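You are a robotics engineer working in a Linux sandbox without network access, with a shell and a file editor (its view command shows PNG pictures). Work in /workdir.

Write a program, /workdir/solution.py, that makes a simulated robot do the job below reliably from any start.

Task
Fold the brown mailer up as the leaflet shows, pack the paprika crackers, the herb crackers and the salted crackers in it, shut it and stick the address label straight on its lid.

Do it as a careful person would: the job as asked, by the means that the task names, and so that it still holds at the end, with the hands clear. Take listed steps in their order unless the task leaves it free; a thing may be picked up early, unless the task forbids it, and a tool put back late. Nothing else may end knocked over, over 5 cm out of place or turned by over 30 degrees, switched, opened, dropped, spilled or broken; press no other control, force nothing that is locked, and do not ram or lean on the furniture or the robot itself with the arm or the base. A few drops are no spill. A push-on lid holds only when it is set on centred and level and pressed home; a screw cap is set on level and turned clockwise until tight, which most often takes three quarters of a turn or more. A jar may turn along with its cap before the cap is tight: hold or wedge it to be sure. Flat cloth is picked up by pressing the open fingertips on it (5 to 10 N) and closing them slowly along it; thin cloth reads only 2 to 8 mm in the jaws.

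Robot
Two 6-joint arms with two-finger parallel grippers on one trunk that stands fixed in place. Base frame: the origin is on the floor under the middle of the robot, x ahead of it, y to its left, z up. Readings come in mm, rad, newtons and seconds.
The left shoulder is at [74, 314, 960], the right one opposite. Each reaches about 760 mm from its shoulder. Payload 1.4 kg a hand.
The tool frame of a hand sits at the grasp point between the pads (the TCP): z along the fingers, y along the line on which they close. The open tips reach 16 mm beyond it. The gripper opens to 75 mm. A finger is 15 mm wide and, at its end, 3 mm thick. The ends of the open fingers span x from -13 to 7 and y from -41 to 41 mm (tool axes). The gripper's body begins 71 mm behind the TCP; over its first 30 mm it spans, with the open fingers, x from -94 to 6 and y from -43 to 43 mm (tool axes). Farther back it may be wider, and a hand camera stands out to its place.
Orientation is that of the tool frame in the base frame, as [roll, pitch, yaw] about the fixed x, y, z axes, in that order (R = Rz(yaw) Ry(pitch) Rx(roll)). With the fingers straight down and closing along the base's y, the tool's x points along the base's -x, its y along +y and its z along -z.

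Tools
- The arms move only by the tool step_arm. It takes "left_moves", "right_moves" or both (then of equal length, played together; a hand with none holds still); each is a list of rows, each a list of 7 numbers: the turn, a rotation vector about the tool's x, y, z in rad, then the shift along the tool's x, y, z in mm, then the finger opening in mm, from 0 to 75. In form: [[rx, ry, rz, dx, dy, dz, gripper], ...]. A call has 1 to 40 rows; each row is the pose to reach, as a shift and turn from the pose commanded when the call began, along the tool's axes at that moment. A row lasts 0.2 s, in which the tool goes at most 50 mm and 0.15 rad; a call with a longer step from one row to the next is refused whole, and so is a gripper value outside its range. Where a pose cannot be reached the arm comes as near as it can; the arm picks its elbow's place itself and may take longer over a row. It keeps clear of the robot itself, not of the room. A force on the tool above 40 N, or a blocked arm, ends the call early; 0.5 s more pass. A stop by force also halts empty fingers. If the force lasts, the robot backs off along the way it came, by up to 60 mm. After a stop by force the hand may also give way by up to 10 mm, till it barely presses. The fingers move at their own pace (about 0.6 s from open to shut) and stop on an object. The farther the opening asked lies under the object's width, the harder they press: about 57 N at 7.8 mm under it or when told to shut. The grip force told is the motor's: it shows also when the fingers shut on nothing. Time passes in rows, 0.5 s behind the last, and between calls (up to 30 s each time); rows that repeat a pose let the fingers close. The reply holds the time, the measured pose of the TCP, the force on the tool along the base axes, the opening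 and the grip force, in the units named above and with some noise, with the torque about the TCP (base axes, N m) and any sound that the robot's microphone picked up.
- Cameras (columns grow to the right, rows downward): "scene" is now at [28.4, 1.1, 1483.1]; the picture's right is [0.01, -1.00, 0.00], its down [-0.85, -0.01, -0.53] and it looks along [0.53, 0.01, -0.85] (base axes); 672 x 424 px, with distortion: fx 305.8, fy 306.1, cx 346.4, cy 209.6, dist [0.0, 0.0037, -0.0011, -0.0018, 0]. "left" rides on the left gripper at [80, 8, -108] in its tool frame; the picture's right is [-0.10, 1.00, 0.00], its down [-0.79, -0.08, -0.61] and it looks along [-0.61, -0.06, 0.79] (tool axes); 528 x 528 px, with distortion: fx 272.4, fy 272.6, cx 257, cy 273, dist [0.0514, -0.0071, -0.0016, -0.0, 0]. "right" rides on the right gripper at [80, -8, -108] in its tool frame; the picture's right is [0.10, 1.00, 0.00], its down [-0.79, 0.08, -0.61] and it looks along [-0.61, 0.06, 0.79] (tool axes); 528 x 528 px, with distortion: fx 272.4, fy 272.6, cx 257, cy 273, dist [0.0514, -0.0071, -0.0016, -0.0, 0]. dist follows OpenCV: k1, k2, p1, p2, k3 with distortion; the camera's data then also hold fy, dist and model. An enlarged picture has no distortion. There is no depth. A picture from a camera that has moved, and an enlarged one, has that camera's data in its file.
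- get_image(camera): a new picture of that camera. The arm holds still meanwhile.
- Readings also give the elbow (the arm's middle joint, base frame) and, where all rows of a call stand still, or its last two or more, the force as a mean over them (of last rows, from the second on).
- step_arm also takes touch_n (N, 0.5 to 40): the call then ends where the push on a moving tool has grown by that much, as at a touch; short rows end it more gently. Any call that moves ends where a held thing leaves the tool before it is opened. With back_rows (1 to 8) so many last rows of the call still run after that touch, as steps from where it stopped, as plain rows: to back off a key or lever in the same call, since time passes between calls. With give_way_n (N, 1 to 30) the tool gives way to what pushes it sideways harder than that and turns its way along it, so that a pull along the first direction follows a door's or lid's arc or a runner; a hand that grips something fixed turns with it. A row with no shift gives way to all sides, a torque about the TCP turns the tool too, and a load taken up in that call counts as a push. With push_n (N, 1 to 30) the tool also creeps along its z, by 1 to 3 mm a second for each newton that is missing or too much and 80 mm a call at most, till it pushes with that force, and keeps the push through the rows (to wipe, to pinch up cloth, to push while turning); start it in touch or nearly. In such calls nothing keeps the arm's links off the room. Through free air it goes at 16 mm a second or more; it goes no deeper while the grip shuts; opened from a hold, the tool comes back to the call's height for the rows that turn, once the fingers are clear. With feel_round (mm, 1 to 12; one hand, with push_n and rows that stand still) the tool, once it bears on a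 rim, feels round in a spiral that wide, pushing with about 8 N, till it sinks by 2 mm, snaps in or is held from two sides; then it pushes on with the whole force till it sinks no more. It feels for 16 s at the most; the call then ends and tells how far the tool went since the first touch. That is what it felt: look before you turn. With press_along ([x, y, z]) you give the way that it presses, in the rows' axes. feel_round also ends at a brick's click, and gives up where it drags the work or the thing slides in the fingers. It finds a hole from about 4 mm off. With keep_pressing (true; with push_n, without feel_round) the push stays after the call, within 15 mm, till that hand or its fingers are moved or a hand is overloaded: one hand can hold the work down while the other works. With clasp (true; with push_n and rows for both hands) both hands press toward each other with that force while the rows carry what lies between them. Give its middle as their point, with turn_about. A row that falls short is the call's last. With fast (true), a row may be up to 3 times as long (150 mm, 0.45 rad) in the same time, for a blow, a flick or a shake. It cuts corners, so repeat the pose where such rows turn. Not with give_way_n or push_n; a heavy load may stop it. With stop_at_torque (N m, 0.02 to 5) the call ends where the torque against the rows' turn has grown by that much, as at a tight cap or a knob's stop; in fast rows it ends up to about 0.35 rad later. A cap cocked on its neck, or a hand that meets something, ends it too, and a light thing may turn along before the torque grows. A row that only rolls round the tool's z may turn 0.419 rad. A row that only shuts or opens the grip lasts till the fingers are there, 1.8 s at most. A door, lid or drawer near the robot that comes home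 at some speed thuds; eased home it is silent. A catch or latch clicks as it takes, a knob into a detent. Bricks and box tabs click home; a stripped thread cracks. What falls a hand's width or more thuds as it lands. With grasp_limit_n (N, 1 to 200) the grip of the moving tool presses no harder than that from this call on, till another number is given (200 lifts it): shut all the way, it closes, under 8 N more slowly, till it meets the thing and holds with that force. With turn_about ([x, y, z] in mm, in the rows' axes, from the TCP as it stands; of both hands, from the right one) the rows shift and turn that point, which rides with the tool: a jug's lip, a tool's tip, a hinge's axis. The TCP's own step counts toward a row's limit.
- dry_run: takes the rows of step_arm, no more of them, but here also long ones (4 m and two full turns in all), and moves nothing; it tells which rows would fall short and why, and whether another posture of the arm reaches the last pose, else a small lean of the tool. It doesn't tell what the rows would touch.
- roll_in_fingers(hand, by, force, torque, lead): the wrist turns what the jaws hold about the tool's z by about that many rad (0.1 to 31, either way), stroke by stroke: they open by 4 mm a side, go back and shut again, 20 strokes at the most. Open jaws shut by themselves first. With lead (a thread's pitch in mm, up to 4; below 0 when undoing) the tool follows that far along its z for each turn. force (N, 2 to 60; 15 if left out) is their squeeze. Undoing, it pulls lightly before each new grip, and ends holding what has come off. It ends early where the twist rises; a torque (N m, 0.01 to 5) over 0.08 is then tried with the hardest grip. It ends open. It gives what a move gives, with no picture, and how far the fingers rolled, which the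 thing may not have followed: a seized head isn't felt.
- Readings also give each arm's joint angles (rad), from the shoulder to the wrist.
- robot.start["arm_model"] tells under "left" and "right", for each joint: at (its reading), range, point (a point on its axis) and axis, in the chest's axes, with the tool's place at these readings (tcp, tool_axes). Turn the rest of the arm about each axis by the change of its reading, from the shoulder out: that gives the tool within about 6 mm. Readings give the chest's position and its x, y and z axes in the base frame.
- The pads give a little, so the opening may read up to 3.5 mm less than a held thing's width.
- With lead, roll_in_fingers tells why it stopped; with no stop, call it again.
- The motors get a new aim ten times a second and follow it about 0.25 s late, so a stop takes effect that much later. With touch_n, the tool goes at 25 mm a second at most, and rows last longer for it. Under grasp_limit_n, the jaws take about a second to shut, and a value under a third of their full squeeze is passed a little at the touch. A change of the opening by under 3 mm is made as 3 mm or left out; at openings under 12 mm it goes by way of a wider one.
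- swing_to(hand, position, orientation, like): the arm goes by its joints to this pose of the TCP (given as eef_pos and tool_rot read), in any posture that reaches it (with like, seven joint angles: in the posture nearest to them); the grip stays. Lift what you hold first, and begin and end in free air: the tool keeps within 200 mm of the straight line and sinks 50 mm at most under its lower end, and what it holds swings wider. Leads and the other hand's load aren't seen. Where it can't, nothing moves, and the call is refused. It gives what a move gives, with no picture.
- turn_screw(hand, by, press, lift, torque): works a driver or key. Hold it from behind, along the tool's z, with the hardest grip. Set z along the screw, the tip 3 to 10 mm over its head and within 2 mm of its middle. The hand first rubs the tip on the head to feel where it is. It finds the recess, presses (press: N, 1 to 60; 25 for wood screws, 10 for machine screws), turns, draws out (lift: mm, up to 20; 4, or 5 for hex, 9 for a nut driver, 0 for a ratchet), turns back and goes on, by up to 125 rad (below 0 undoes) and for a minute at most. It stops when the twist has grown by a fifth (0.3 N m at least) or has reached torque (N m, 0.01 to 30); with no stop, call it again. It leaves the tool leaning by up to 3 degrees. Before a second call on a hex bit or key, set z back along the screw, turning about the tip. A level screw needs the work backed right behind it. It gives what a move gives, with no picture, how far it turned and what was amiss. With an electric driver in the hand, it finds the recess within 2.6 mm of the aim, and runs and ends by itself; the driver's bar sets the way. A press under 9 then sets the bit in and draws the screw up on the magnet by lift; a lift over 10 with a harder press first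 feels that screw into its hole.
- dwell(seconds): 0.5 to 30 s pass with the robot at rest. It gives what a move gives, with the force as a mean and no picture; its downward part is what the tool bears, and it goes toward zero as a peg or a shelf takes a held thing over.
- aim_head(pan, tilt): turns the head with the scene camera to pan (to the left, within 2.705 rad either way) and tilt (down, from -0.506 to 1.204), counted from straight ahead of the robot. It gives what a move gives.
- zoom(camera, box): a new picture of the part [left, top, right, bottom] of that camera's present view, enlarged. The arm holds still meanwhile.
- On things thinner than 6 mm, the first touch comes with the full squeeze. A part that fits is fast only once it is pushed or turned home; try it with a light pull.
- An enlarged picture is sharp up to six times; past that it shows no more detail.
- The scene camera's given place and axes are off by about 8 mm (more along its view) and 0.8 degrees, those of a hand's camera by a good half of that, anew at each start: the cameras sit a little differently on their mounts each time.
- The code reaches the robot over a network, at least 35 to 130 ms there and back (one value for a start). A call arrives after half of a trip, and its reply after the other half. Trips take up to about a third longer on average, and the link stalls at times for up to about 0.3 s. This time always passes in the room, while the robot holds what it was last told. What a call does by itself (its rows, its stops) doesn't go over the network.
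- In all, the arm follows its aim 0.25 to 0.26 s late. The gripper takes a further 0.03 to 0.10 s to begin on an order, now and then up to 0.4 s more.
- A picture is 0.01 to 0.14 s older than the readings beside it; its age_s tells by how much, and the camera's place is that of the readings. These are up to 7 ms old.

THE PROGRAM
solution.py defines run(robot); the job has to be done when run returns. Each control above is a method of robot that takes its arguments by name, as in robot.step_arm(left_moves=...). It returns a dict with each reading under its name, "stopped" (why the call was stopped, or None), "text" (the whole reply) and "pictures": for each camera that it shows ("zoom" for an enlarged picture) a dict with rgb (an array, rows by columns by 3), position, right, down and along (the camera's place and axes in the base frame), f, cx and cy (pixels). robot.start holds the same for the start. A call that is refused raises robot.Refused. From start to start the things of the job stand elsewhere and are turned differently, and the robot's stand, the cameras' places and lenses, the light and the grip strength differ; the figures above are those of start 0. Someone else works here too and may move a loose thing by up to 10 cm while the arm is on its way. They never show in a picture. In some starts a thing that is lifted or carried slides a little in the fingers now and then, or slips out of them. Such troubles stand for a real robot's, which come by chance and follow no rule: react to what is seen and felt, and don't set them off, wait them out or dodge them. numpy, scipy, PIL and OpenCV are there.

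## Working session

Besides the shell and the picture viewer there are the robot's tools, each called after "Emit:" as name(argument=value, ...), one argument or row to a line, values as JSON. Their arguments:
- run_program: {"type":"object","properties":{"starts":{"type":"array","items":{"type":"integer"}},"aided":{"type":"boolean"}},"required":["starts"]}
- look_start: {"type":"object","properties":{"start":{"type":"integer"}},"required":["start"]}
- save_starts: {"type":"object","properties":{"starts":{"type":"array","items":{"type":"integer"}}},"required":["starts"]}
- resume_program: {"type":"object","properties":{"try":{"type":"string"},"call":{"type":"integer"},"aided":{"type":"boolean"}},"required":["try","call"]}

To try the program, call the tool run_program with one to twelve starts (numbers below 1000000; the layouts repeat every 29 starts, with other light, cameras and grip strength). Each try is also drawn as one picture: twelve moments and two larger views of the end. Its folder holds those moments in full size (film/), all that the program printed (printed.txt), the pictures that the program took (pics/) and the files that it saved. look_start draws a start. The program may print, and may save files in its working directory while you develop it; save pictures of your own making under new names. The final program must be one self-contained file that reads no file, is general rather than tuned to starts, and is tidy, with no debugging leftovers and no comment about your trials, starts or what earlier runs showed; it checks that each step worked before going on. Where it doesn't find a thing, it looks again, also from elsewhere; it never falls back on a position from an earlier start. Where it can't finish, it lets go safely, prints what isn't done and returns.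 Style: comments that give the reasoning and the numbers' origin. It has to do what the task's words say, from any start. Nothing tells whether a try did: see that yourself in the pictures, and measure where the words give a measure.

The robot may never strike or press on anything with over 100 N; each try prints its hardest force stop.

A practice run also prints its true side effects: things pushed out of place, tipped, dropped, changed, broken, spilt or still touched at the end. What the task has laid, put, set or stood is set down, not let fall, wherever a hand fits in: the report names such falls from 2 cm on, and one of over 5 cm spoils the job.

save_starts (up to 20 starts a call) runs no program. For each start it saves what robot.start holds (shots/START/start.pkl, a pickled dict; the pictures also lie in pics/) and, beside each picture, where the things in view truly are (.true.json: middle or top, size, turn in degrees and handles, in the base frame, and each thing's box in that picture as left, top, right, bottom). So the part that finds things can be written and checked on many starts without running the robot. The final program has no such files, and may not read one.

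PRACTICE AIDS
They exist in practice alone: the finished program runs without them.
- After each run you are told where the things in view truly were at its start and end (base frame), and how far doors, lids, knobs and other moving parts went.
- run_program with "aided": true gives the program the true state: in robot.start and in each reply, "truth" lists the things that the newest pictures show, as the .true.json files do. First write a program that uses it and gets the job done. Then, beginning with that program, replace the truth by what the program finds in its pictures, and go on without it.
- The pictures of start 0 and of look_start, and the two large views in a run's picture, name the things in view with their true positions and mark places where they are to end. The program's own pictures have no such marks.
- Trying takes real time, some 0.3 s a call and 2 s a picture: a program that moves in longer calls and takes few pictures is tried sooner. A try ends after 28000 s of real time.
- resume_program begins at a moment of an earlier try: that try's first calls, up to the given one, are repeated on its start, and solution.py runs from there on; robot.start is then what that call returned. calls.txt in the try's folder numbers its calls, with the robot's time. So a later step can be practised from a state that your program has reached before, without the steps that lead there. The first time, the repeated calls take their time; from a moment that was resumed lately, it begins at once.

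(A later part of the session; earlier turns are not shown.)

```bash
cd /workdir; cat m/a_geom.py m/b_mailer.py m/c_motion.py
```

```text
"""Fold the brown mailer, pack the three cracker boxes, shut it and label it.

The arms are soft and their readings are a few degrees off, so the program first
calibrates both arms and all cameras against the flat blank, whose shape it knows.
From then on it follows the mailer by fitting a folding model to enlarged scene
pictures, and gives every move in the mailer's own frame. Creased card springs back
by about half of its furthest fold, so most creases are bent well past their goal.

Units are mm, newtons and degrees; joint angles are in rad.
"""
from collections import namedtuple
from contextlib import suppress
from functools import partial

import cv2
import numpy as np
from scipy.optimize import least_squares
from scipy.sparse.csgraph import dijkstra
from scipy.spatial.transform import Rotation


class Trouble(Exception):
    """A step did not work out; the hands let go and it may be tried again."""


# ------------------------------------------------------------------ geometry

X, Y, Z = np.eye(3)
SIDE = {'left': 1, 'right': -1}
DOWN = np.diag([-1.0, 1.0, -1.0])  # fingers down, closing along y, camera toward the robot


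def other(hand):
    return 'left' if hand == 'right' else 'right'


def sin(deg):
    return np.sin(np.radians(deg))


def cos(deg):
    return np.cos(np.radians(deg))


def norm(v):
    return np.linalg.norm(v, axis=-1)


def unit(v):
    v = np.asarray(v, float)
    return v / norm(v)[..., None]


def transposed(R):
    return np.swapaxes(R, -1, -2)


def exp_rot(v):
    """Matrices of rotation vectors (rad)."""
    v = np.asarray(v, float)
    return Rotation.from_rotvec(v.reshape(-1, 3)).as_matrix().reshape(v.shape[:-1] + (3, 3))


def log_rot(R):
    """Rotation vectors (rad) of matrices."""
    return Rotation.from_matrix(R.reshape(-1, 3, 3)).as_rotvec().reshape(R.shape[:-1])


def rot(axis, deg):
    return exp_rot(unit(axis) * np.radians(deg)[..., None])


def frame(z, y):
    """Tool axes with the fingers along z, closing as nearly along y as they can."""
    z = unit(z)
    x = unit(np.cross(y, z))
    return np.stack([x, np.cross(z, x), z], -1)


def apply(R, v):
    return (R @ v[..., None])[..., 0]


def leaning(toward, tilt, spin):
    """Fingers down, spun about the vertical, the hand then leant over toward an azimuth."""
    return rot(Z, toward) @ rot(Y, tilt) @ rot(Z, spin - toward) @ DOWN


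def grid(*values):
    """All combinations of the values, one a row."""
    return np.stack(np.meshgrid(*values), -1).reshape(-1, len(values)).astype(float)


def newton_step(misses, size, scale, firm=0):
    """One Gauss-Newton step on `misses`, which takes a batch of steps. Misses far beyond `scale` count
    for little, but for the last `firm` ones. Returns the step, the misses left, and the normal matrix."""
    batch = misses(np.vstack([np.zeros(size), 0.01 * np.eye(size)]))
    slopes, step = (batch[1:] - batch[0]).T / 0.01, np.zeros(size)
    scale = np.r_[np.full(len(slopes) - firm, scale), np.full(firm, np.inf)]
    for _ in range(6):
        weighted = slopes.T / (1 + ((batch[0] + slopes @ step) / scale) ** 2)
        step = -np.linalg.solve(weighted @ slopes, weighted @ batch[0])
    return step, batch[0] + slopes @ step, weighted @ slopes


# A block is an obstacle: its middle, its axes and its half sizes.
Block = namedtuple('Block', 'centre axes half')


def block_gap(points, block):
    """Signed distance from points to a block."""
    d = np.abs((points - block.centre) @ block.axes) - block.half
    return norm(np.maximum(d, 0)) + np.minimum(d.max(-1), 0)


# ------------------------------------------------------------------ the arms

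# Link sizes and joint ranges are those of robot.start["arm_model"]. The joints are
# counted alike on both sides: yaw, shoulder, elbow, wrist pitch, wrist yaw, roll.
# The program's own tool point is the middle between the fingertips, 16 mm past the TCP.
TIP = 16.0
UPPER_ARM, FOREARM, WRIST, HAND = 264.0, np.array([245.0, 0, 60]), 74.0, np.array([44.0, 0, 166.3 + TIP])
AHEAD = np.array([[0, 0, 1.0], [0, 1, 0], [-1, 0, 0]])
LOWEST = np.array([-2.5, -1.54, -1.535, -1.536, -1.536, -2.06])
HIGHEST = np.array([2.5, 2.06, 1.48, 1.536, 1.536, 2.06])
TRUNK = Block(np.array([0, 0, 500.0]), np.eye(3), np.array([166, 700, 360.0]))  # the arms refuse to enter it


def shoulder(side):
    return np.array([60, 300.0 * side, 960])


def forward(side, q):
    """Fingertip point, tool axes, and a point and an axis of each joint."""
    q = np.asarray(q, float)
    R0 = exp_rot(Z * q[..., 0:1])
    R1 = R0 @ exp_rot(Y * q[..., 1:2])
    R2 = R1 @ exp_rot(Y * q[..., 2:3])
    R3 = R2 @ exp_rot(Y * q[..., 3:4])
    R = R3 @ exp_rot(Z * q[..., 4:5]) @ exp_rot(X * q[..., 5:6]) @ AHEAD
    p1 = shoulder(side) + 20 * R0[..., 0]
    p2 = p1 + UPPER_ARM * R1[..., 2]
    p3 = p2 + R2 @ FOREARM
    p4 = p3 + WRIST * R3[..., 0]
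    points = np.stack([p1 - 20 * R0[..., 0], p1, p2, p3, p4, p4], -2)
    axes = np.stack([R0[..., 2], R0[..., 1], R0[..., 1], R0[..., 1], R3[..., 2], R[..., 2]], -2)
    return p4 + R @ HAND, R, points, axes


def inverse(side, P, R):
    """Joint angles for a fingertip pose, and how far (rad) they stay from the nearest limit."""
    W = P - R @ HAND - shoulder(side)
    yaw = np.arctan2(W[..., 1], W[..., 0])
    L = exp_rot(-Z * yaw[..., None]) @ R
    pitch = (np.arctan2(-L[..., 2, 2], L[..., 0, 2]) + 1.8) % (2 * np.pi) - 1.8
    swing = np.arcsin(np.clip(L[..., 1, 2], -1, 1))
    T = exp_rot(-Z * swing[..., None]) @ exp_rot(-Y * pitch[..., None]) @ L
    out = np.hypot(W[..., 0], W[..., 1]) - 20 - WRIST * np.cos(pitch)
    up = W[..., 2] + WRIST * np.sin(pitch)
    fore = norm(FOREARM)
    stretch = (out ** 2 + up ** 2 - UPPER_ARM ** 2 - fore ** 2) / (2 * UPPER_ARM * fore)
    bend = np.arccos(np.clip(stretch, -1, 1))
    lift = np.arctan2(out, up) - np.arctan2(fore * np.sin(bend), UPPER_ARM + fore * np.cos(bend))
    elbow = bend - np.arctan2(FOREARM[0], FOREARM[2])
    q = np.stack([yaw, lift, elbow, pitch - lift - elbow, swing, np.arctan2(T[..., 2, 1], T[..., 1, 1])], -1)
    room = np.minimum(q - LOWEST, HIGHEST - q).min(-1)
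    return q, np.minimum(room, np.minimum(bend - 0.3, (0.98 - stretch) * 5))  # a straight elbow is a limit too


def robot_joints(side, q):
    """The seven angles by which the robot itself names this posture."""
    return [-side * q[0], q[1], 0.0, q[2] + np.pi / 2, q[3], np.pi / 2 + side * q[4], -side * q[5]]


def weight_torque(side, q):
    """Torque (N m) of the arm's own weight on each joint, from rough link masses."""
    P, R, points, axes = forward(side, q)
    middles = np.concatenate([(points[..., 1:4, :] + points[..., 2:5, :]) / 2, points[..., 4:5, :],
                              (P + R @ [-44, 0, -101])[..., None, :]], -2)
    borne = np.triu(np.ones((6, 5)), -1) * [1.5, 1.0, 0.45, 0.4, 0.7]
    lever = borne @ middles - borne.sum(1)[:, None] * points
    return (np.cross(lever, -9.81e-3 * Z) * axes).sum(-1)


# The hand as points and balls (x, y, z, radius) from the fingertips, measured in the scene
# camera's pictures. A finger is a wedge that widens toward -x; its y counts from the pad.
FINGER = np.array([(7, 0, z, 0) for z in np.linspace(0, -71, 6)]
                  + [(-6, 0, 0, 0), (-25, 0, -24, 0), (-47, 0, -46, 0), (-68, 0, -64, 0), (-94, 0, -73, 0),
                     (7, 3, 0, 0), (-6, 3, 0, 0), (7, 4.5, -15, 0), (-15, 4.5, -12, 0), (7, 6.5, -30, 0),
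                     (-30, 6.5, -30, 0), (7, 15, -51, 0), (-52, 15, -51, 0)]
                  + [(x, 25, -72, 0) for x in np.linspace(7, -94, 5)], float)
PALM = np.array([(x, y, -95, 9) for x in (-86, -65, -44, -23, -2) for y in (-37, -12, 12, 37)]
                + [(-44, 0, z, 30) for z in (-126, -151, -176, -201)]
                + [(x, 0, -136, 8) for x in (0, 20, 40, 60)] + [(80, 0, -128, 14)], float)
RADII = np.r_[np.zeros(2 * len(FINGER)), PALM[:, 3], 33, 33, 34, 34, [40] * 5]
FEW = np.r_[0, 5, 10, 20, 23, len(FINGER) + np.array([0, 5, 10, 20, 23]), 2 * len(FINGER):len(RADII)]
NEAR_TIP = np.r_[np.tile(norm(FINGER[:, :3]) < 35, 2), np.zeros(len(RADII) - 2 * len(FINGER), bool)]


def arm_balls(side, q, opening):
    """Middles of the balls (see RADII) that make up fingers, palm, wrist and forearm."""
    P, R, points, axes = forward(side, q)
    finger = FINGER[:, :3] + Y * np.asarray(opening)[..., None, None] / 2
    palm = np.broadcast_to(PALM[:, :3], finger.shape[:-2] + (len(PALM), 3))
    hand = P[..., None, :] + np.concatenate([finger, finger * [1, -1, 1], palm], -2) @ transposed(R)
    elbow, bend, wrist = (points[..., k, :] for k in (2, 3, 4))
    arm = ([wrist + axes[..., 4, :] * k for k in (47, 70)] + [bend, (bend + wrist) / 2]
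           + [bend + (elbow - bend) * k for k in (0.12, 0.3, 0.5, 0.7, 1)])
    return np.concatenate([hand, np.stack(arm, -2)], -2)


def hand_gap(P, R, opening, points):
    """Rough distance from a hand to the nearest of some points; each part is cut out by planes."""
    local = ((points - P[..., None, :]) @ R).astype(np.float32)
    x, y, z = local[..., 0], np.abs(local[..., 1]), local[..., 2]
    out = y - opening / 2
    parts = [(-out, z, -46 - z, x - 7, (-x - 6) * 0.746 + z * 0.665, (out - 3) * 0.98 + z * 0.2),  # finger's end
             (-out, z + 46, -87 - z, x - 7, -x - 95, (-x - 47) * 0.5 + (z + 46) * 0.867, out - 25,
              (out - 13) * 0.9 + (z + 46) * 0.43),  # finger's root
             (x - 7, -x - 95, y - 46, z + 87, -104 - z),  # rail
             (np.hypot(x + 44, y) - 30, z + 104, -215 - z),  # motor
             (np.abs(x - 80) - 15, y - 22, np.abs(z + 124) - 16),  # camera
             (x - 70, -x - 15, y - 9, np.abs(z + 136) - 8)]  # its stem
    return np.min([np.maximum.reduce(part) for part in parts], 0).min(-1)


# ------------------------------------------------------------------ the mailer

# The mailer's frame: origin on the table under the middle of the base, x toward the lid,
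# y to the left. All sizes were measured in pictures of the flat blank.
CARD = 2.8  # thickness; the creases lie in the card's middle plane
WALL_X, SIDE_Y, LID_X, TUCK_X = 56.5, 98.2, 114.5, 223.7  # where the main creases run on the blank

# A panel hangs on its parent by a crease through `crease`, and lies in direction `away` from it.
Panel = namedtuple('Panel', 'parent crease away outline')


def rectangle(x0, x1, y0, y1):
    return [(x0, y0), (x1, y0), (x1, y1), (x0, y1)]


def with_mirror(half):
    return half + [(x, -y) for x, y in half[::-1] if y]


def make_panels():
    panels = {
        'base': Panel(None, None, None, rectangle(-WALL_X, WALL_X, -SIDE_Y, SIDE_Y)),
        'front': Panel('base', (-WALL_X, 0), (-1, 0), with_mirror(
            [(-WALL_X, 95.5), (-114, 95.5), (-114, 10.5), (-108.6, 9), (-104.9, 5.2), (-103.5, 0)])),
        'back': Panel('base', (WALL_X, 0), (1, 0), rectangle(WALL_X, LID_X, -95.5, 95.5)),
        'lid': Panel('back', (LID_X, 0), (1, 0), rectangle(LID_X, TUCK_X, -87.7, 87.7)),
        'tuck': Panel('lid', (TUCK_X, 0), (1, 0), with_mirror(
            [(TUCK_X, -82.2), (254.5, -82.2), (262.5, -80.6), (269.3, -76), (273.9, -69.2), (275.5, -61)]))}
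    ear = [(59.3, 94.8), (112, 94.8), (110.3, 123.4), (96.3, 147.7), (62.8, 147.7), (59.3, 144.5)]
    inner = [(-53.5, 163), (53.5, 163), (50.8, 219.6), (40.5, 219.6), (38.5, 222.5), (20, 222.5), (18, 219.6),
             (-18, 219.6), (-20, 222.5), (-38.5, 222.5), (-40.5, 219.6), (-50.8, 219.6)]
    wing = [(117, 86), (217.2, 86), (200.3, 136.1), (163.5, 136.1), (147.8, 126.4), (131.3, 113.3), (123.5, 105),
            (117, 96)]
    for hand, s in SIDE.items():
        for name, parent, crease, outline, flip in (
                ('front ear', 'front', 94.8, ear, -1), ('back ear', 'back', 94.8, ear, 1),
                ('outer', 'base', SIDE_Y, rectangle(-58, 58, SIDE_Y, 156.3), 1),
                ('top', hand + ' outer', 156.3, rectangle(-54, 54, 156.3, 163), 1),
                ('inner', hand + ' top', 163, inner, 1), ('wing', 'lid', 86, wing, 1)):
            panels[f'{hand} {name}'] = Panel(parent, (0, s * crease), (0, s),
                                             [(flip * x, s * y) for x, y in outline][::flip * s])
    return panels


PANELS = make_panels()  # outlines run anticlockwise
BLANK = np.array(with_mirror([
    (-103.5, 0), (-104.9, 5.2), (-108.6, 9), (-114, 10.5), (-114, 95.5), (-112, 96), (-110.3, 123.4),
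    (-96.3, 147.7), (-62.8, 147.7), (-59.3, 144.5), (-58, 144.5), (-58, 157.3), (-53.5, 157.3), (-50.8, 219.6),
    (-40.5, 219.6), (-38.5, 222.5), (-20, 222.5), (-18, 219.6), (18, 219.6), (20, 222.5), (38.5, 222.5),
    (40.5, 219.6), (50.8, 219.6), (53.5, 157.3), (58, 157.3), (58, 144.5), (59.3, 144.5), (62.8, 147.7),
    (96.3, 147.7), (110.3, 123.4), (112, 96), (117, 96), (119.5, 99), (123.5, 105), (131.3, 113.3),
    (147.8, 126.4), (163.5, 136.1), (200.3, 136.1), (217.2, 87.7), (223.7, 87.7), (223.7, 82.2), (254.5, 82.2),
    (262.5, 80.6), (269.3, 76), (273.9, 69.2), (275.5, 61)]))[::-1]


def folded(angles):
    """For each panel the turn and shift that take its flat points (x, y, 0) to the mailer's frame."""
    tipped = rot(Y, angles.get('base', 0.0))  # the base's own angle tips it up about the back crease
    poses = {'base': (tipped, np.array([WALL_X, 0, CARD / 2]) - WALL_X * tipped[..., 0])}
    for name, panel in PANELS.items():
        if panel.parent:
            R, t = poses[panel.parent]
            crease = np.array([*panel.crease, 0.0])
            turn = rot([panel.away[1], -panel.away[0], 0], angles.get(name, 0.0))
            poses[name] = R @ turn, t + apply(R, crease - turn @ crease)
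    return poses


def edge_points(outline, step):
    """Points along the longer edges of an outline, clear of its corners, with their outward normals."""
    points, normals = [], []
    outline = np.asarray(outline, float)
    for a, b in zip(outline, np.roll(outline, -1, 0)):
        length = norm(b - a)
        if length >= 7:
            count, along = max(1, int((length - 4) / step)), (b - a) / length
            points += [[*(a + along * (2 + (length - 4) * (k + 0.5) / count)), 0] for k in range(count)]
            normals += [[along[1], -along[0], 0]] * count
    return np.array(points), np.array(normals)


def cover(outline):
    """Points on and in an outline, dense enough that no finger passes between them."""
    outline = np.array(outline, np.float32)
    low, high = outline.min(0), outline.max(0)
    rim = [np.linspace(a, b, int(norm(b - a) / 7) + 1, endpoint=False)
           for a, b in zip(outline, np.roll(outline, -1, 0))]
    inside = [(x, y) for x in np.arange(low[0] + 7, high[0] - 3, 14) for y in np.arange(low[1] + 7, high[1] - 3, 14)
              if cv2.pointPolygonTest(outline, (float(x), float(y)), False) > 0]
    return np.pad(np.vstack(rim + inside), ((0, 0), (0, 1)))


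COVER = {name: cover(panel.outline) for name, panel in PANELS.items()}


def card_points(angles, skip=()):
    return np.vstack([COVER[name] @ R.T + t for name, (R, t) in folded(angles).items() if name not in skip])
< truncated lines 324-372 >
def pressing(P, newtons):
    """Bear down on P in small steps; a sudden load would trip the force stop."""
    return [at(P, force=-f * Z) for f in np.linspace(0, newtons, int(newtons / 2.5) + 2)]


def read_joints(side, P, R):
    return inverse(side, np.asarray(P) + TIP * R[:, 2], R)[0]


def park_joints(side):
    """High, and out of the scene camera's view of the table."""
    return np.radians([8 * side, -5, 0, 58, 12 * side, 0])


def tcp_poses(side, q):
    P, R, _, _ = forward(side, q)
    return P - TIP * R[..., 2], R


def joint_steps(side, q0, q1):
    """Joint angles from q0 to q1 in as few rows as step_arm's limits (50 mm, 0.15 rad) allow."""
    count = 1
    while True:
        q = np.linspace(q0, q1, count + 1)
        P, R = tcp_poses(side, q)
        over = max(norm(np.diff(P, axis=0)).max() / 48, norm(log_rot(transposed(R[:-1]) @ R[1:])).max() / 0.145,
                   np.abs(q[1] - q[0]).max() / 0.25)
        if over <= 1:
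            return q[1:]
        count = max(count + 1, int(count * over))


class Arm:
    def __init__(self, side):
        self.side = side
        self.offset, self.sag, self.shift, self.tilt = np.zeros(6), np.zeros(6), np.zeros(3), np.eye(3)  # calibrated
        self.row = None  # the last row played
        self.burden = None  # the loose thing that the hand carries
        self.lost = False  # a stop has reset the robot's command, so it is known only roughly

    def error(self, q):
        """True joint angles less those read."""
        return self.offset + self.sag * weight_torque(self.side, q)

    def to_room(self, points):
        """The arm's foot sits a little off its stated place."""
        return (points - shoulder(self.side)) @ self.tilt.T + shoulder(self.side) + self.shift

    def pose(self, q):
        P, R, _, _ = forward(self.side, q)
        return self.to_room(P), self.tilt @ R

    def balls(self, q, opening):
        return self.to_room(arm_balls(self.side, q, opening))

    def solve(self, P, R):
        foot = shoulder(self.side)
        return inverse(self.side, (P - self.shift - foot) @ self.tilt + foot, self.tilt.T @ R)

    def rest_at(self, command, opening):
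        self.row = Row(command, command + self.error(command), opening, np.zeros(6), NO_LOAD)

    def deflection(self, q, wrench):
        """How far the joints give way while the fingertips put this force and moment on something."""
        P, _, points, axes = forward(self.side, q)
        torque = apply(np.cross(axes, P[..., None, :] - points), wrench[..., :3]) / 1000 + apply(axes, wrench[..., 3:])
        return torque / STIFFNESS

    def rows_to(self, last, q, opening, drag, load=NO_LOAD, wrench=NO_LOAD):
        """Rows that end truly at q; the command leads by friction and by the wrench's deflection."""
        lead = (FRICTION + BACKLASH) * drag + self.deflection(q, wrench) - self.error(q)
        command = np.clip(q + lead, LOWEST + 0.005, HIGHEST - 0.005)
        return [Row(c, q, opening, drag, load) for c in joint_steps(self.side, last.command, command)]

    def joints_for(self, P, R):
        """Inverse kinematics that, at a joint's limit, keeps the point and gives up a little of the turn."""
        q, room = self.solve(P, R)
        if room < 0.07:
            def miss(joints):
                there, axes = self.pose(joints)
                return np.r_[there - P, 30 * log_rot(axes @ R.T)]
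            low, high = LOWEST + [0, 0, 0.5, 0, 0, 0] + 0.06, HIGHEST - 0.06
            fit = least_squares(miss, np.clip(q, low + 1e-3, high - 1e-3), bounds=(low, high), max_nfev=15)
            if norm(fit.fun[:3]) > 4 or norm(fit.fun[3:]) > 30 * np.radians(14):
                raise Trouble('a pose is out of reach')
            q = fit.x
        return q


class Hands:
    """Both arms, moved in the frame of the mailer, and the room that they have to keep clear of."""

    def __init__(self, robot):
        self.robot, self.reply = robot, robot.start
        self.arms = {hand: Arm(side) for hand, side in SIDE.items()}
        for hand, arm in self.arms.items():
            arm.rest_at(self.reading(hand), self.width(hand))
        self.table_z, self.edge_x = TABLE_Z, 0.0
        self.things = {}  # obstacles, as blocks
        self.angles = dict.fromkeys(PANELS, 0.0)
        self.place = np.zeros(3)  # x, y and turn of the mailer
        self.holds = dict.fromkeys(SIDE)  # the panel that each hand grips
        self.heard = ''
        self.margin = 0.0  # extra distance to keep from the trunk

    @property
    def origin(self):
        return np.array([*self.place[:2], self.table_z])

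    @property
    def axes(self):
        return rot(Z, self.place[2])

    @property
    def edge_line(self):
        """A point of the table's edge and its direction, in the mailer's frame."""
        return self.axes[0] * (self.edge_x - self.place[0]), self.axes[1]

    def card(self):
        return card_points(self.angles)

    def reading(self, hand):
        R = Rotation.from_euler('xyz', self.reply[hand + '_tool_rot']).as_matrix()
        return read_joints(SIDE[hand], self.reply[hand + '_eef_pos'], R)

    def width(self, hand):
        return self.reply[hand + '_grip_width']

    def aim(self, hand):
        """The waypoint that the hand was last sent to, without its load."""
        arm = self.arms[hand]
        return self.waypoint(hand, arm.row.q, arm.row.opening)

    def waypoint(self, hand, q, opening):
        P, R = self.arms[hand].pose(q)
        return at(self.axes.T @ (P - self.origin), self.axes.T @ R, opening)

    def joints_for(self, hand, way):
        return self.arms[hand].joints_for(self.origin + self.axes @ way.P, self.axes @ way.R)

    def rows_along(self, hand, ways, step, turn):
        arm = self.arms[hand]
        rows, last = [arm.row], self.aim(hand)._replace(load=arm.row.load)
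        for way in ways:
            way = filled(way, last)
            twist = log_rot(last.R.T @ way.R)
            count = int(np.ceil(max(1, norm(way.P - last.P) / step, norm(twist) / turn,
                                    norm(way.load[:3] - last.load[:3]) / 5)))
            for k in np.arange(1, count + 1) / count:
                q = self.joints_for(hand, at(last.P + k * (way.P - last.P), last.R @ exp_rot(k * twist)))
                drag = np.clip(rows[-1].drag + (q - rows[-1].q) / np.radians(0.08), -1, 1)
                load = last.load + k * (way.load - last.load)
                rows += arm.rows_to(rows[-1], q, way.opening, drag, load, (load.reshape(2, 3) @ self.axes.T).ravel())
            last = way
        return rows[1:]

    def go(self, ways, step=35, turn=0.11, **options):
        """Straight lines through each hand's waypoints, at most `step` mm and `turn` rad a row."""
        self.play({hand: self.rows_along(hand, way, step, turn) for hand, way in ways.items()}, **options)

    def play(self, rows, **options):
        count = max(len(r) for r in rows.values())
        rows = {hand: r + r[-1:] * (count - len(r)) for hand, r in rows.items()}
        for start in range(0, count, 40):
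            part = {hand: r[start:start + 40] for hand, r in rows.items()}
            for _ in range(4):
                part = self.send(part, options)
                if not part:
                    break
            else:
                raise Trouble('the move keeps being stopped')

    def send(self, rows, options):
        """One call of step_arm; returns the rows still to play if a harmless stop cut it short."""
        moves = {}
        for hand, part in rows.items():
            P, R = tcp_poses(SIDE[hand], np.array([row.command for row in [self.arms[hand].row] + part]))
            moves[hand + '_moves'] = np.c_[log_rot(R[0].T @ R[1:]), (P[1:] - P[0]) @ R[0],
                                           np.clip([row.opening for row in part], 0, 75)].tolist()
        began = self.reply['time']
        try:
            self.reply = self.robot.step_arm(**moves, **options)
        except self.robot.Refused as refusal:
            raise Trouble(f'a move was refused: {refusal}')
        self.heard += ' '.join(line for line in self.reply['text'].split('\n') if line.startswith('heard'))
        stop = self.reply['stopped']
        if not stop and any('out of reach' in key for key in self.reply):
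            self.margin += 8  # the robot guards its trunk more widely than was thought
            stop = 'a pose is out of reach'
        if not stop:
            for hand, part in rows.items():
                self.arms[hand].row = part[-1]
            return None
        # Any stop resets both hands' commands to where they are. Find the row it came in.
        miss = sum(norm(np.array([row.q for row in part]) - self.true_joints(hand)) for hand, part in rows.items())
        done = int(np.argmin(miss[:max(1, int((self.reply['time'] - began) / 0.2))]))
        for hand, arm in self.arms.items():
            was = rows[hand][done] if hand in rows else arm.row
            arm.rest_at(self.reading(hand), was.opening)
            arm.lost = True
            rows[hand] = rows[hand][done:] if hand in rows else [was] * (len(miss) - done)
        # Card that slides between open fingers is taken for a lost load; that is harmless.
        if 'left the tool' not in stop or any(self.arms[hand].burden for hand in rows):
            raise Trouble(f'the arm was stopped: {stop}')
        for hand, arm in self.arms.items():
            lead_in = joint_steps(arm.side, arm.row.command, rows[hand][0].command)
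            rows[hand] = [rows[hand][0]._replace(command=c) for c in lead_in] + rows[hand][1:]
        count = min(40, max(len(r) for r in rows.values()))
        return {hand: (r + r[-1:] * count)[:count] for hand, r in rows.items()}

    def carry(self, hand, place, way=None):
        """Slide the mailer to a new place, by the hand that holds it at this waypoint."""
        way, steps = way or self.aim(hand), np.linspace(self.place - place, 0, 4)[1:]
        self.place = np.array(place)
        self.go({hand: [shifted(turned(way, rot(Z, turn), 0), [x, y, 0] @ self.axes) for x, y, turn in steps]}, 15, 0.05)

    def true_joints(self, hand):
        q = self.reading(hand)
        return q + self.arms[hand].error(q)

    def swing(self, hand, command):
        """An absolute move; after it the robot's command is known exactly again."""
        arm = self.arms[hand]
        P, R = tcp_poses(arm.side, command)
        try:
            self.reply = self.robot.swing_to(hand=hand, position=P.tolist(), like=robot_joints(arm.side, command),
                                             orientation=Rotation.from_matrix(R).as_euler('xyz').tolist())
        except self.robot.Refused as refusal:
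            raise Trouble(f'a swing was refused: {refusal}')
        arm.rest_at(command, arm.row.opening)
        arm.lost = False

    def room_gap(self, balls, table=True):
        """Least distance from arm balls to trunk, things and table (which the fingertips may touch)."""
        gaps = [block_gap(balls, TRUNK) - self.margin] + [block_gap(balls, block) for block in self.things.values()]
        if table:
            top = Block(np.array([self.edge_x + 400, 0, self.table_z - 40]), np.eye(3), np.array([400, 900, 43]))
            gaps.append(np.where(NEAR_TIP, 99, block_gap(balls, top)))
        return (np.min(gaps, 0) - RADII).min(-1)

    def clearance(self, hand, q, opening, card):
        """Least distance from an arm in postures q to the room, the other arm and points of the card."""
        arm, second = self.arms[hand], self.arms[other(hand)]
        balls, card = arm.balls(q, opening), card @ self.axes.T + self.origin
        forearm = (norm(balls[..., -9:, None, :] - card[::5]).min(-1) - RADII[-9:]).min(-1)
        P, R = arm.pose(q)
        gaps = [self.room_gap(balls), arms_gap(balls, second.balls(second.row.q, second.row.opening)),
                hand_gap(P, R, opening, card), forearm]
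        if arm.burden:
            gaps.append(norm(P[..., None, :] - card).min(-1) - arm.burden.radius)
        return np.min(gaps, 0)

    def find_way(self, hand, goal, opening):
        """Postures that lead to the goal: straight if that is clear, else over a few nearby ones."""
        side, start, card = SIDE[hand], self.arms[hand].row.q, self.card()
        along = np.linspace(0, 1, 14)[:, None]
        direct = self.clearance(hand, start + along * (goal - start), opening, card)
        if direct[1:-1].min() >= min(25, direct[0], direct[-1]) and direct[3:-3].min() > 15:
            return [goal]
        nodes = [start, goal, park_joints(side)]
        for q in (start, goal):
            P, R, _, _ = forward(side, q)
            near = [50 * Z, -60 * R[:, 2], 120 * Z - 30 * R[:, 2], 60 * Z + 70 * side * Y, 90 * Z - 70 * X,
                    200 * Z - 60 * X]
            joints, room = inverse(side, P + np.array(near), R)
            nodes += list(joints[room > 0.07])
        nodes = np.array(nodes)
        cost = np.zeros((len(nodes), len(nodes)))
        for i, j in zip(*np.triu_indices(len(nodes), 1)):
            q = nodes[i] + along * (nodes[j] - nodes[i])
            gap = self.clearance(hand, q, opening, card[::2])
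            length = norm(np.diff(forward(side, q)[0], axis=0)).sum() + 60 * np.abs(nodes[j] - nodes[i]).max()
            cost[i, j] = 20 + length * (1 + np.mean(np.maximum(0, 25 - gap) ** 2) / 15 + 50 * (gap[1:-1].min() < 3))
        onward = dijkstra(cost, directed=False, indices=1, return_predecessors=True)[1]
        way = [onward[0]]
        while way[-1] != 1:
            way.append(onward[way[-1]])
        return nodes[way]

    def transit_rows(self, hand, way):
        arm = self.arms[hand]
        goal = park_joints(arm.side) if way is None else self.joints_for(hand, way)
        opening = arm.row.opening if way is None or way.opening is None else way.opening
        rows = [arm.row]
        postures = self.find_way(hand, goal, max(opening, arm.row.opening))
        for k, q in enumerate(postures):
            rows += arm.rows_to(rows[-1], q, opening if k >= len(postures) - 2 else arm.row.opening,
                                np.sign(q - rows[-1].q))
        return rows[1:]

    def move(self, hand, way=None):
        """Bring a hand through free air to a waypoint, or with none to its parking place."""
        arm = self.arms[hand]
        self.play({hand: self.transit_rows(hand, way)})
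        if arm.lost:
            with suppress(Trouble):  # the next transit tries again
                self.swing(hand, arm.row.command)

    def park(self):
        for hand, arm in self.arms.items():
            if arm.lost or np.abs(arm.row.q - park_joints(arm.side)).max() > 0.1:
                self.move(hand)


def arms_gap(one, two):
    """Distance between two arms, less 10 mm for the corners that their balls leave out."""
    gaps = norm(one[..., FEW, None, :] - two[..., None, FEW, :]) - RADII[FEW, None] - RADII[FEW]
    return gaps.min((-1, -2)) - 10
```

```bash
cd /workdir; sed -n 1,60p m/c_motion.py; cat m/f_plan.py
```

```text
# ------------------------------------------------------------------ moving

# A waypoint: fingertip point, tool axes, opening, and the force (N) and moment (N m) that
# the hand is to put on the card, all in the mailer's frame. None keeps what was before.
At = namedtuple('At', 'P R opening load')
# One row of a move: the joints to command, the true joints they lead to, the opening,
# on which side of its friction each joint sits (-1 to 1), and the load.
Row = namedtuple('Row', 'command q opening drag load')

# A carried thing: its name, how far it reaches from the fingertips, and the joints at which it was taken.
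Burden = namedtuple('Burden', 'name radius taken_at')

# Friction stops each joint this far short of its command, and the motors act as springs
# (N m per rad); both come from comparing commands with readings.
FRICTION = np.radians([0.12, 0.71, 0.45, 0.33, 0.41, 0.28])
BACKLASH = np.radians([0.11, 0.03, 0, 0, 0, 0.03])  # by this the true joint trails its reading as well
STIFFNESS = np.array([80.0, 80, 80, 10, 10, 10])
NO_LOAD = np.zeros(6)


def at(P=None, R=None, opening=None, force=(0, 0, 0), moment=(0, 0, 0)):
    return At(None if P is None else np.asarray(P, float), R, opening, np.r_[force, moment].astype(float))


def loaded(way, force=(0, 0, 0), moment=(0, 0, 0)):
    return at(*way[:3], force, moment)


def opened(way, opening):
    return way._replace(opening=opening)


def filled(way, last):
    return At(*(old if new is None else new for old, new in zip(last, way)))


def turned(way, R, about):
    return way._replace(P=about + R @ (way.P - about), R=R @ way.R)


def shifted(way, by):
    return way._replace(P=way.P + by)


def drawn_back(way, by, opening=None):
    return at(way.P - by * way.R[:, 2], way.R, way.opening if opening is None else opening)


def pressing(P, newtons):
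    """Bear down on P in small steps; a sudden load would trip the force stop."""
    return [at(P, force=-f * Z) for f in np.linspace(0, newtons, int(newtons / 2.5) + 2)]


def read_joints(side, P, R):
    return inverse(side, np.asarray(P) + TIP * R[:, 2], R)[0]


def park_joints(side):
    """High, and out of the scene camera's view of the table."""
    return np.radians([8 * side, -5, 0, 58, 12 * side, 0])
# ------------------------------------------------------------------ planning

class Rehearsal:
    """Stands in for the job while some work is run through: it moves nothing and notes the poses."""

    def __init__(self, job):
        self.angles, self.holds, self.rolled = dict(job.angles), dict(job.holds), set(job.rolled)
        self.lead = job.lead
        self.aims = {hand: job.aim(hand) for hand in SIDE if job.holds[hand]}
        self.moments, self.lids = [dict(self.aims)], [lid_block(self.angles)]
        self.edge_line = -OVERHANG_AT * X, Y

    def aim(self, hand):
        return loaded(self.aims[hand])

    def move(self, hand, way=None):
        self.aims.pop(hand, None)
        if way:
            self.go({hand: [way]})

    def go(self, ways, *pace, **options):
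        for k in range(max(len(way) for way in ways.values())):
            for hand, way in ways.items():
                self.aims[hand] = filled(way[min(k, len(way) - 1)], self.aims.get(hand, at(opening=40)))
            noted = self.moments[-1]
            if any(hand not in noted or norm(way.P - noted[hand].P) + 60 * norm(way.R - noted[hand].R).max()
                   + 1.5 * norm(way.load - noted[hand].load) > 12 for hand, way in self.aims.items()):
                self.moments.append(dict(self.aims))
                self.lids.append(lid_block(self.angles))

    def release(self):
        self.aims, self.holds = {}, dict.fromkeys(SIDE)

    park = release

    def sense(self, *anything):
        """There is nothing to see, feel or hear in a rehearsal, and all goes well."""
        return True

    look = stays_put = expect_grip = expect_at = hears_click = sense


def lid_block(angles):
    """The lid with its flaps as an obstacle, in the mailer's frame."""
    R, t = folded(angles)['lid']
    return Block(R @ [195, 0, 0] + t, R, np.array([80, 130, 2]))


def shortfall(value, wanted):
    return np.maximum(0, wanted - value) ** 2


def best_place(job, work, places=None):
    """The place for the mailer at which work(job) has the most reach and room, and what is still lacking there."""
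    rehearsal = Rehearsal(job)
    work(rehearsal)
    if places is not None:
        return cheapest(job, rehearsal, places)

    def on_table(where):
        return where[where[:, 0] - WALL_X * cos(where[:, 2]) - SIDE_Y * np.abs(sin(where[:, 2])) > job.edge_x]
    places = grid(np.arange(300, 481, 20), job.place[1] + np.arange(-120, 121, 20), np.arange(-50, 51, 10))
    rough = cheapest(job, rehearsal, on_table(places))[0]
    return cheapest(job, rehearsal, on_table(np.vstack([rough + grid((-10, 0, 10), (-10, 0, 10), (-5, 0, 5)), job.place])))


def cheapest(job, rehearsal, places):
    def in_room(points, where):
        return np.c_[where[:, :2], np.full(len(where), job.table_z)][:, None] + points @ transposed(rot(Z, where[:, 2]))

    # The card has to stay 15 mm from other things, also on its way.
    cost = 0.05 * norm(places[:, :2] - job.place[:2]) + 0.2 * np.abs(places[:, 2] - job.place[2])
    for share, angles in ((0.35, job.angles), (0.7, job.angles), (1, job.angles), (1, rehearsal.angles)):
        card = in_room(card_points(angles, ['base'])[::4], job.place + share * (places - job.place))
        gap = np.min([block_gap(card, block).min(1) for block in job.things.values()], 0)
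        cost += 2 * shortfall(gap, 15 * share) + 1000 * (gap < 0)
    # Joints should stay 0.3 rad from their limits.
    moments, joints = rehearsal.moments, {}
    used = {hand: np.array([hand in moment for moment in moments]) for hand in SIDE}
    ways = {hand: [moment[hand] for moment in moments if hand in moment] for hand in SIDE if used[hand].any()}
    kept = np.argsort(cost)[:600]
    places, cost = places[kept], cost[kept]
    for hand, way in ways.items():
        joints[hand], room = job.arms[hand].solve(in_room(np.array([w.P for w in way]), places),
                                                  rot(Z, places[:, 2])[:, None] @ np.array([w.R for w in way]))
        cost += 3000 * shortfall(room.min(1), 0.3) + 3000 * shortfall(room.min(1), 0.1)
    # The arms' clearance is dear to compute, so the places are taken in the order of their cost so far.
    best = None, np.inf
    for batch in np.array_split(np.argsort(cost), len(cost) // 25 + 1):
        if cost[batch[0]] >= best[1]:
            break
        balls = {hand: job.arms[hand].balls(joints[hand][batch], [w.opening for w in way]) for hand, way in ways.items()}
        total = cost[batch] + sum(0.5 * shortfall(job.room_gap(b, table=False).min(1), 22) for b in balls.values())
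        for hand, way in ways.items():
            # Under load the command lies well beyond the true pose, and the robot checks the command against its trunk.
            arm, q, loads = job.arms[hand], joints[hand][batch], np.array([w.load for w in way]).reshape(-1, 2, 3)
            hard = norm(loads[:, 0]) > 5
            if hard.any():
                wrench = (loads[hard] @ transposed(rot(Z, places[batch, 2]))[:, None]).reshape(len(batch), -1, 6)
                sent = arm.balls(q[:, hard] + arm.deflection(q[:, hard], wrench), 30)
                total += 0.5 * shortfall((block_gap(sent, TRUNK) - RADII).min((1, 2)) - job.margin, 22)
            # The wrist may brush the standing lid, but not push it over.
            lids = [lid for lid, moment in zip(rehearsal.lids, moments) if hand in moment]
            wrist = (balls[hand][..., -9:, :] - in_room(np.zeros((1, 3)), places[batch])[:, None]) \
                @ rot(Z, places[batch, 2])[:, None]
            gaps = block_gap(wrist, Block(np.array([lid.centre for lid in lids])[:, None],
                                          np.array([lid.axes for lid in lids]), lids[0].half)) - RADII[-9:]
            total += 0.04 * shortfall(gaps.min((1, 2)), 0)
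        both = used['left'] & used['right']
        if both.any():
            total += 0.3 * shortfall(arms_gap(*(balls[hand][:, both[used[hand]]] for hand in SIDE)).min(1), 15)
        best = min(best, (places[batch[total.argmin()]], total.min()), key=lambda pair: pair[1])
    return best


def route(job, hand, stations):
    """Waypoints through (fingertip point, card points) stations that keep the hand clear and turn it little."""
    leans = leaning(*(grid(range(40, 181, 20), (25, 40, 52), range(-180, 180, 20)) * [SIDE[hand], 1, 1]).T)
    turn = np.degrees(np.arccos(np.clip((leans.reshape(-1, 9) @ leans.reshape(-1, 9).T - 1) / 2, -1, 1)))
    total, came_from = np.zeros(len(leans)), []
    for P, card in stations:
        q, room = job.arms[hand].solve(job.origin + job.axes @ P, job.axes @ leans)
        gap = np.full(len(leans), -50.0)
        gap[room > 0.12] = job.clearance(hand, q[room > 0.12], 0, card[norm(card - P) < 150])
        onward = total[:, None] + turn ** 2 / 100 + turn / 10
        came_from.append(onward.argmin(0))
        total = onward.min(0) + shortfall(gap, 12)
    chosen = [total.argmin()]
    for before in came_from[:0:-1]:
        chosen.insert(0, before[chosen[0]])
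    return [at(P, leans[k], 0) for (P, _), k in zip(stations, chosen)]
```

```bash
cd /workdir; cat m/g_walls.py
```

```text
# ------------------------------------------------------------------ grips

OVERHANG_AT = 45.0  # the table's edge lies this far in front of the base's middle when the blank is see-sawed
FRONT_HELD = 85.0  # short of upright, so that the front ears swing clear of the base


def wall_axes(end, angle):
    """Crease point, direction up the wall and inward normal of the front (-1) or the back (1) wall."""
    return (np.array([end * WALL_X, 0, CARD / 2]), np.array([end * cos(angle), 0, sin(angle)]),
            np.array([-end * sin(angle), 0, cos(angle)]))


def wall_grip(hand, end, angle, y=45, lean=30, height=30):
    """Over a wall's top edge, the hand leaning to its own side."""
    s = SIDE[hand]
    crease, up, inward = wall_axes(end, angle)
    return at(crease + s * y * Y + height * up, frame(-cos(lean) * up - s * sin(lean) * Y, s * inward), 0)


def lid_grip(hand, panel, angles, up, y, slant, off=0):
    """On the lid or one of its flaps, `up` from the lid's crease; the fingers slant from that direction to the side."""
    s = SIDE[hand]
    R, t = folded({'back': 90, **angles})[panel]
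    return at(R @ [LID_X + up, s * y, off] + t, frame(R @ [-cos(slant), -s * sin(slant), 0], -s * R[:, 2]), 0)


def approach(job, hand, way):
    """Come near the mailer. Unless a hand holds it, someone may have moved it meanwhile."""
    job.move(hand, way)
    if not any(job.holds.values()) and not job.stays_put():
        job.move(hand)
        job.look()
        job.move(hand, way)


def take(job, hand, way, panel, opening=36, back=50, limits=()):
    """Come along the fingers' line with open jaws and grip a panel."""
    approach(job, hand, drawn_back(way, back, opening))
    job.go({hand: [opened(way, opening)] + [way] * 3}, 15)
    job.expect_grip(hand, *limits)
    job.holds[hand] = panel


def let_go(job, hand, opening=30, back=50):
    way = job.aim(hand)
    job.go({hand: [way] + [opened(way, opening)] * 2 + [drawn_back(way, back, opening)]}, 20)
    job.holds[hand] = None


def bear(job, hand, newtons=10):
    """The mailer weighs 0.6 N; it only stays put while a hand bears down on it."""
    job.go({hand: pressing(None, newtons)})


def bring(job, work):
    """Carry the mailer, by the hand that holds it, to where some work goes best."""
    place = best_place(job, work)[0]
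    if np.abs(place - job.place).max() > 1:
        job.carry(next(hand for hand in SIDE if job.holds[hand]), place)


def bring_and(job, work):
    bring(job, work)
    work(job)


def take_front(job, hand):
    job.look('front')
    front = job.angles['front']
    tilt = np.clip(front, 82, 95)  # a hand in line with a wall that leans out would come too near the trunk
    take(job, hand, shifted(wall_grip(hand, -1, tilt), 45 * (cos(tilt) - cos(front)) * X), 'front', 44)
    job.go({hand: [wall_grip(hand, -1, FRONT_HELD)]}, 10)
    job.angles['front'] = FRONT_HELD


def hold_front(job, hand):
    """Have this hand hold the front wall, taking over from the other one if need be."""
    def take_over(job):
        let_go(job, other(hand))
        job.move(other(hand))
        take_front(job, hand)
    if 'front' not in job.holds.values():
        job.release()
        lack = {h: best_place(job, lambda job: take_front(job, h), job.place[None])[1] for h in SIDE}
        take_front(job, hand if lack[hand] < lack[other(hand)] + 100 else other(hand))
    if not job.holds[hand]:
        bring_and(job, take_over)


# ------------------------------------------------------------------ front and back walls

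def wing_grip(hand, back, droop, slant=75):
    """On a lid wing with the back wall at an angle; `droop` keeps the hand's body above the card's plane."""
    return lid_grip(hand, hand + ' wing', {'back': back, hand + ' wing': droop}, 56, 100, slant)


def push_out(job, hand):
    """No finger gets under flat card, so both hands push the blank by its side flaps till it overhangs the table."""
    def behind(x, z, force=(0, 0, 0)):
        return {h: [at([x, s * 188, z], rot(Y, -12) @ DOWN, 0, force)] for h, s in SIDE.items()}
    x = max(job.edge_x + OVERHANG_AT, 292)  # any nearer, and the trunk is in the way
    if job.place[0] < x + 8:
        return
    places = grid(x, job.place[1] + np.array([-0.2, 0, 0.2]) * (job.place[0] - x), np.arange(-12, 13, 4))
    place = best_place(job, lambda job: grip_blank(job, hand), places)[0]
    for h, ways in behind(70, 50).items():
        job.move(h, ways[0])
    if not job.stays_put():
        raise Trouble('the blank has been moved')
    job.go(behind(70, 12))
    job.go(behind(70, 1, -2 * Z), 3)
    job.go(behind(60, 1, (-1.5, 0, -2)), 4)
    job.place = place
    job.go(behind(60, 1, (-1.5, 0, -2)), 12)
    job.go(behind(68, 15))
    job.go(behind(75, 60))


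def grip_blank(job, hand):
    """One hand see-saws the overhang, which lifts the lid's end; the other grips a wing there."""
    helper, s = other(hand), SIDE[hand]
    point, axis = job.edge_line
    finger = at([-98, -s * 30, CARD], rot(Y, 22) @ rot(X, s * 15) @ rot(Z, s * 90) @ DOWN, 0)

    def seesaw(by):
        return at(turned(finger, rot(axis, -by), point).P, force=-1.2 * Z)
    grip = turned(wing_grip(hand, 0, 28), rot(axis, -22), point)
    job.move(hand, drawn_back(grip, 60, 60))
    job.move(helper, shifted(finger, 40 * Z))
    job.go({helper: [shifted(finger, 8 * Z)]}, 15)
    job.go({helper: [finger, seesaw(11), seesaw(21)]}, 5)
    job.go({hand: [opened(grip, 60)] + [grip] * 3}, 20)
    job.expect_grip(hand)
    job.holds[hand] = hand + ' wing'
    job.go({helper: [at(seesaw(15).P + 15 * Z), shifted(finger, 60 * Z)]}, 20)


def dangling(way, pitch):
    """With the blank's front edge on the table and its far end lifted."""
    return turned(way, rot(Y, -pitch), -114 * X)


def lid_fork(hand, back, droop, force=1.4, opening=24, up=66, y=70):
    """Open jaws round the lid's edge: they push it without fighting the crease's own path."""
    crease, along, inward = wall_axes(1, back)
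    P = crease + (LID_X - WALL_X + up) * along + SIDE[hand] * y * Y + (opening - CARD) / 2 * inward
    slant = 75 - 0.3 * max(0, back - 90)  # past upright, the wrist needs the fingers to point more downward
    return at(P, wing_grip(hand, back, droop, slant).R, opening, force * inward)


def crease_back(job, hand):
    """The helper presses the base down while the wing is raised, and the back wall's crease gives way."""
    helper, s = other(hand), SIDE[hand]
    finger = at([0, -s * 25, 3], rot(Y, -18) @ rot(X, s * 25) @ rot(Z, s * 90) @ DOWN, 0)
    job.go({hand: [dangling(wing_grip(hand, 0, 28), 15)]})
    job.move(helper, shifted(finger, 80 * Z))
    job.go({helper: [shifted(finger, 38 * Z)]}, 15)
    job.go({helper: [at(dangling(finger, pitch).P, force=-f * Z)
                     for pitch, f in ((12, 1), (8, 3), (4, 4), (0, 5), (0, 9), (0, 13))],
            hand: [loaded(dangling(wing_grip(hand, back, 28), pitch), f * wall_axes(1, back)[2], -0.08 * f * Y)
                   for pitch, back, f in ((15, 0, 0), (10, 10, 1), (5, 21, 1), (0, 33, 1))]}, 10)
    job.angles.update({'back': 24, 'lid': 8, hand + ' wing': 28})
    job.look()
    job.holds[hand] = None
    job.go({hand: [lid_fork(hand, 36, 22, y=88), lid_fork(hand, 38, 18)]}, 12)
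    job.go({hand: [lid_fork(hand, 60, 14), lid_fork(hand, 90, 8), lid_fork(hand, 65, 15, 0.5), lid_fork(hand, 42, 22, 0)]})
    job.angles.update({'back': 44, 'lid': 2, hand + ' wing': 8})
    job.go({helper: [job.aim(helper), shifted(finger, 20 * Z)]})


def overfold_back(job, hand):
    """The lid sweeps over the base, so the helper holds the side flap down instead."""
    helper, s = other(hand), SIDE[hand]
    flap = at([-12, -s * 197, 3], rot(X, s * 24) @ rot(Z, s * 78) @ DOWN, 64)
    job.move(helper, shifted(flap, 25 * Z))
    job.go({helper: [shifted(flap, 8 * Z)]})
    job.go({helper: pressing(flap.P, 15)}, 4)
    job.go({hand: [lid_fork(hand, *way, up=76) for way in ((65, 15, 0.7), (90, 5), (115, -3), (141, -8))]})
    job.go({hand: [lid_fork(hand, 115, -3, 0.7), lid_fork(hand, 90, 8, 0.3), lid_fork(hand, 61, 20, 0, 36, y=105)]})
    job.go({helper: [flap, shifted(flap, 50 * Z)], hand: [drawn_back(job.aim(hand), 55)]}, 20)
    job.angles.update({'back': 61, 'lid': 0})


def place_for_back(job, hand):
    return best_place(job, lambda job: (crease_back(job, hand), overfold_back(job, hand)))


def choose_lead(job):
    """The hand that raises the back wall: the far one has more room at the lid, unless something cramps its helper."""
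    return min(SIDE, key=lambda hand: place_for_back(job, hand)[1] + 3 * SIDE[hand] * job.place[1])


def raise_back(job, hand):
    job.release()
    job.park()
    job.look_afresh()
    if job.angles['back'] < 15:
        push_out(job, hand)
        job.look()
        if job.place[0] > max(job.edge_x + OVERHANG_AT, 292) + 15:
            raise Trouble('the blank does not overhang the table')
        grip_blank(job, hand)
        lifted = shifted(dangling(wing_grip(hand, 0, 28), 13), 28 * Z)  # or the table's edge catches in the blank's slits
        job.go({hand: [lifted]})
        job.carry(hand, place_for_back(job, hand)[0], lifted)
        job.expect_at(hand, 18)
        crease_back(job, hand)
    else:
        fork = lid_fork(hand, job.angles['back'], 22, 0, 44)
        fork = shifted(fork, -20 * wall_axes(1, job.angles['back'])[2])
        job.move(hand, drawn_back(fork, 90))
        job.go({hand: [fork]}, 20)
    overfold_back(job, hand)
    job.look('back')


def front_grip(hand, front, pitch=0):
    return turned(wall_grip(hand, -1, front, 60, 38), rot(Y, pitch), WALL_X * X)


def lift_front(job, hand):
    """Pushing the creased back wall down by its wing tips the base up, and the other hand can grip the front wall."""
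    helper, back = other(hand), job.angles['back']
    job.go({hand: [loaded(wing_grip(hand, *way), -Z) for way in ((back - 15, 25), (back - 41, 28))]})
    job.angles.update({'base': 35, 'back': back - 6, hand + ' wing': 28})
    job.look('base')
    # The hand stands at 20 degrees to the flat wall, as its wrist cannot turn further.
    take(job, helper, shifted(front_grip(helper, 20, job.angles['base']), -12 * wall_axes(-1, 56)[2]), 'front', 56, 60)
    let_go(job, hand, 24, 70)
    job.move(hand)
    job.go({helper: [loaded(front_grip(helper, *way), moment=0.2 * Y) for way in ((30, 30), (45, 20), (62, 10), (80, 0))]},
           20)
    job.angles.update({'base': 0, 'front': 80, 'back': back - 6, hand + ' wing': 12})


def overfold_front(job, hand):
    """Card takes its set over some seconds; folded this far, the wall stays at over 70 degrees."""
    ways = [loaded(front_grip(hand, front), -2.5 * Z, 0.2 * Y) for front in np.linspace(90, 130, 5)]
    job.go({hand: ways + ways[-1:] * 14})
    job.go({hand: [front_grip(hand, 105), wall_grip(hand, -1, FRONT_HELD, 60, 38)]})
    job.angles['front'] = FRONT_HELD


def raise_front(job, hand):
    if job.angles['front'] < 25:
        job.release()
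        take(job, hand, wing_grip(hand, job.angles['back'], 20), hand + ' wing', back=60)
        bring_and(job, lambda job: lift_front(job, hand))
    else:
        hold_front(job, other(hand))
    bring_and(job, lambda job: overfold_front(job, other(hand)))
    job.look('back')
```

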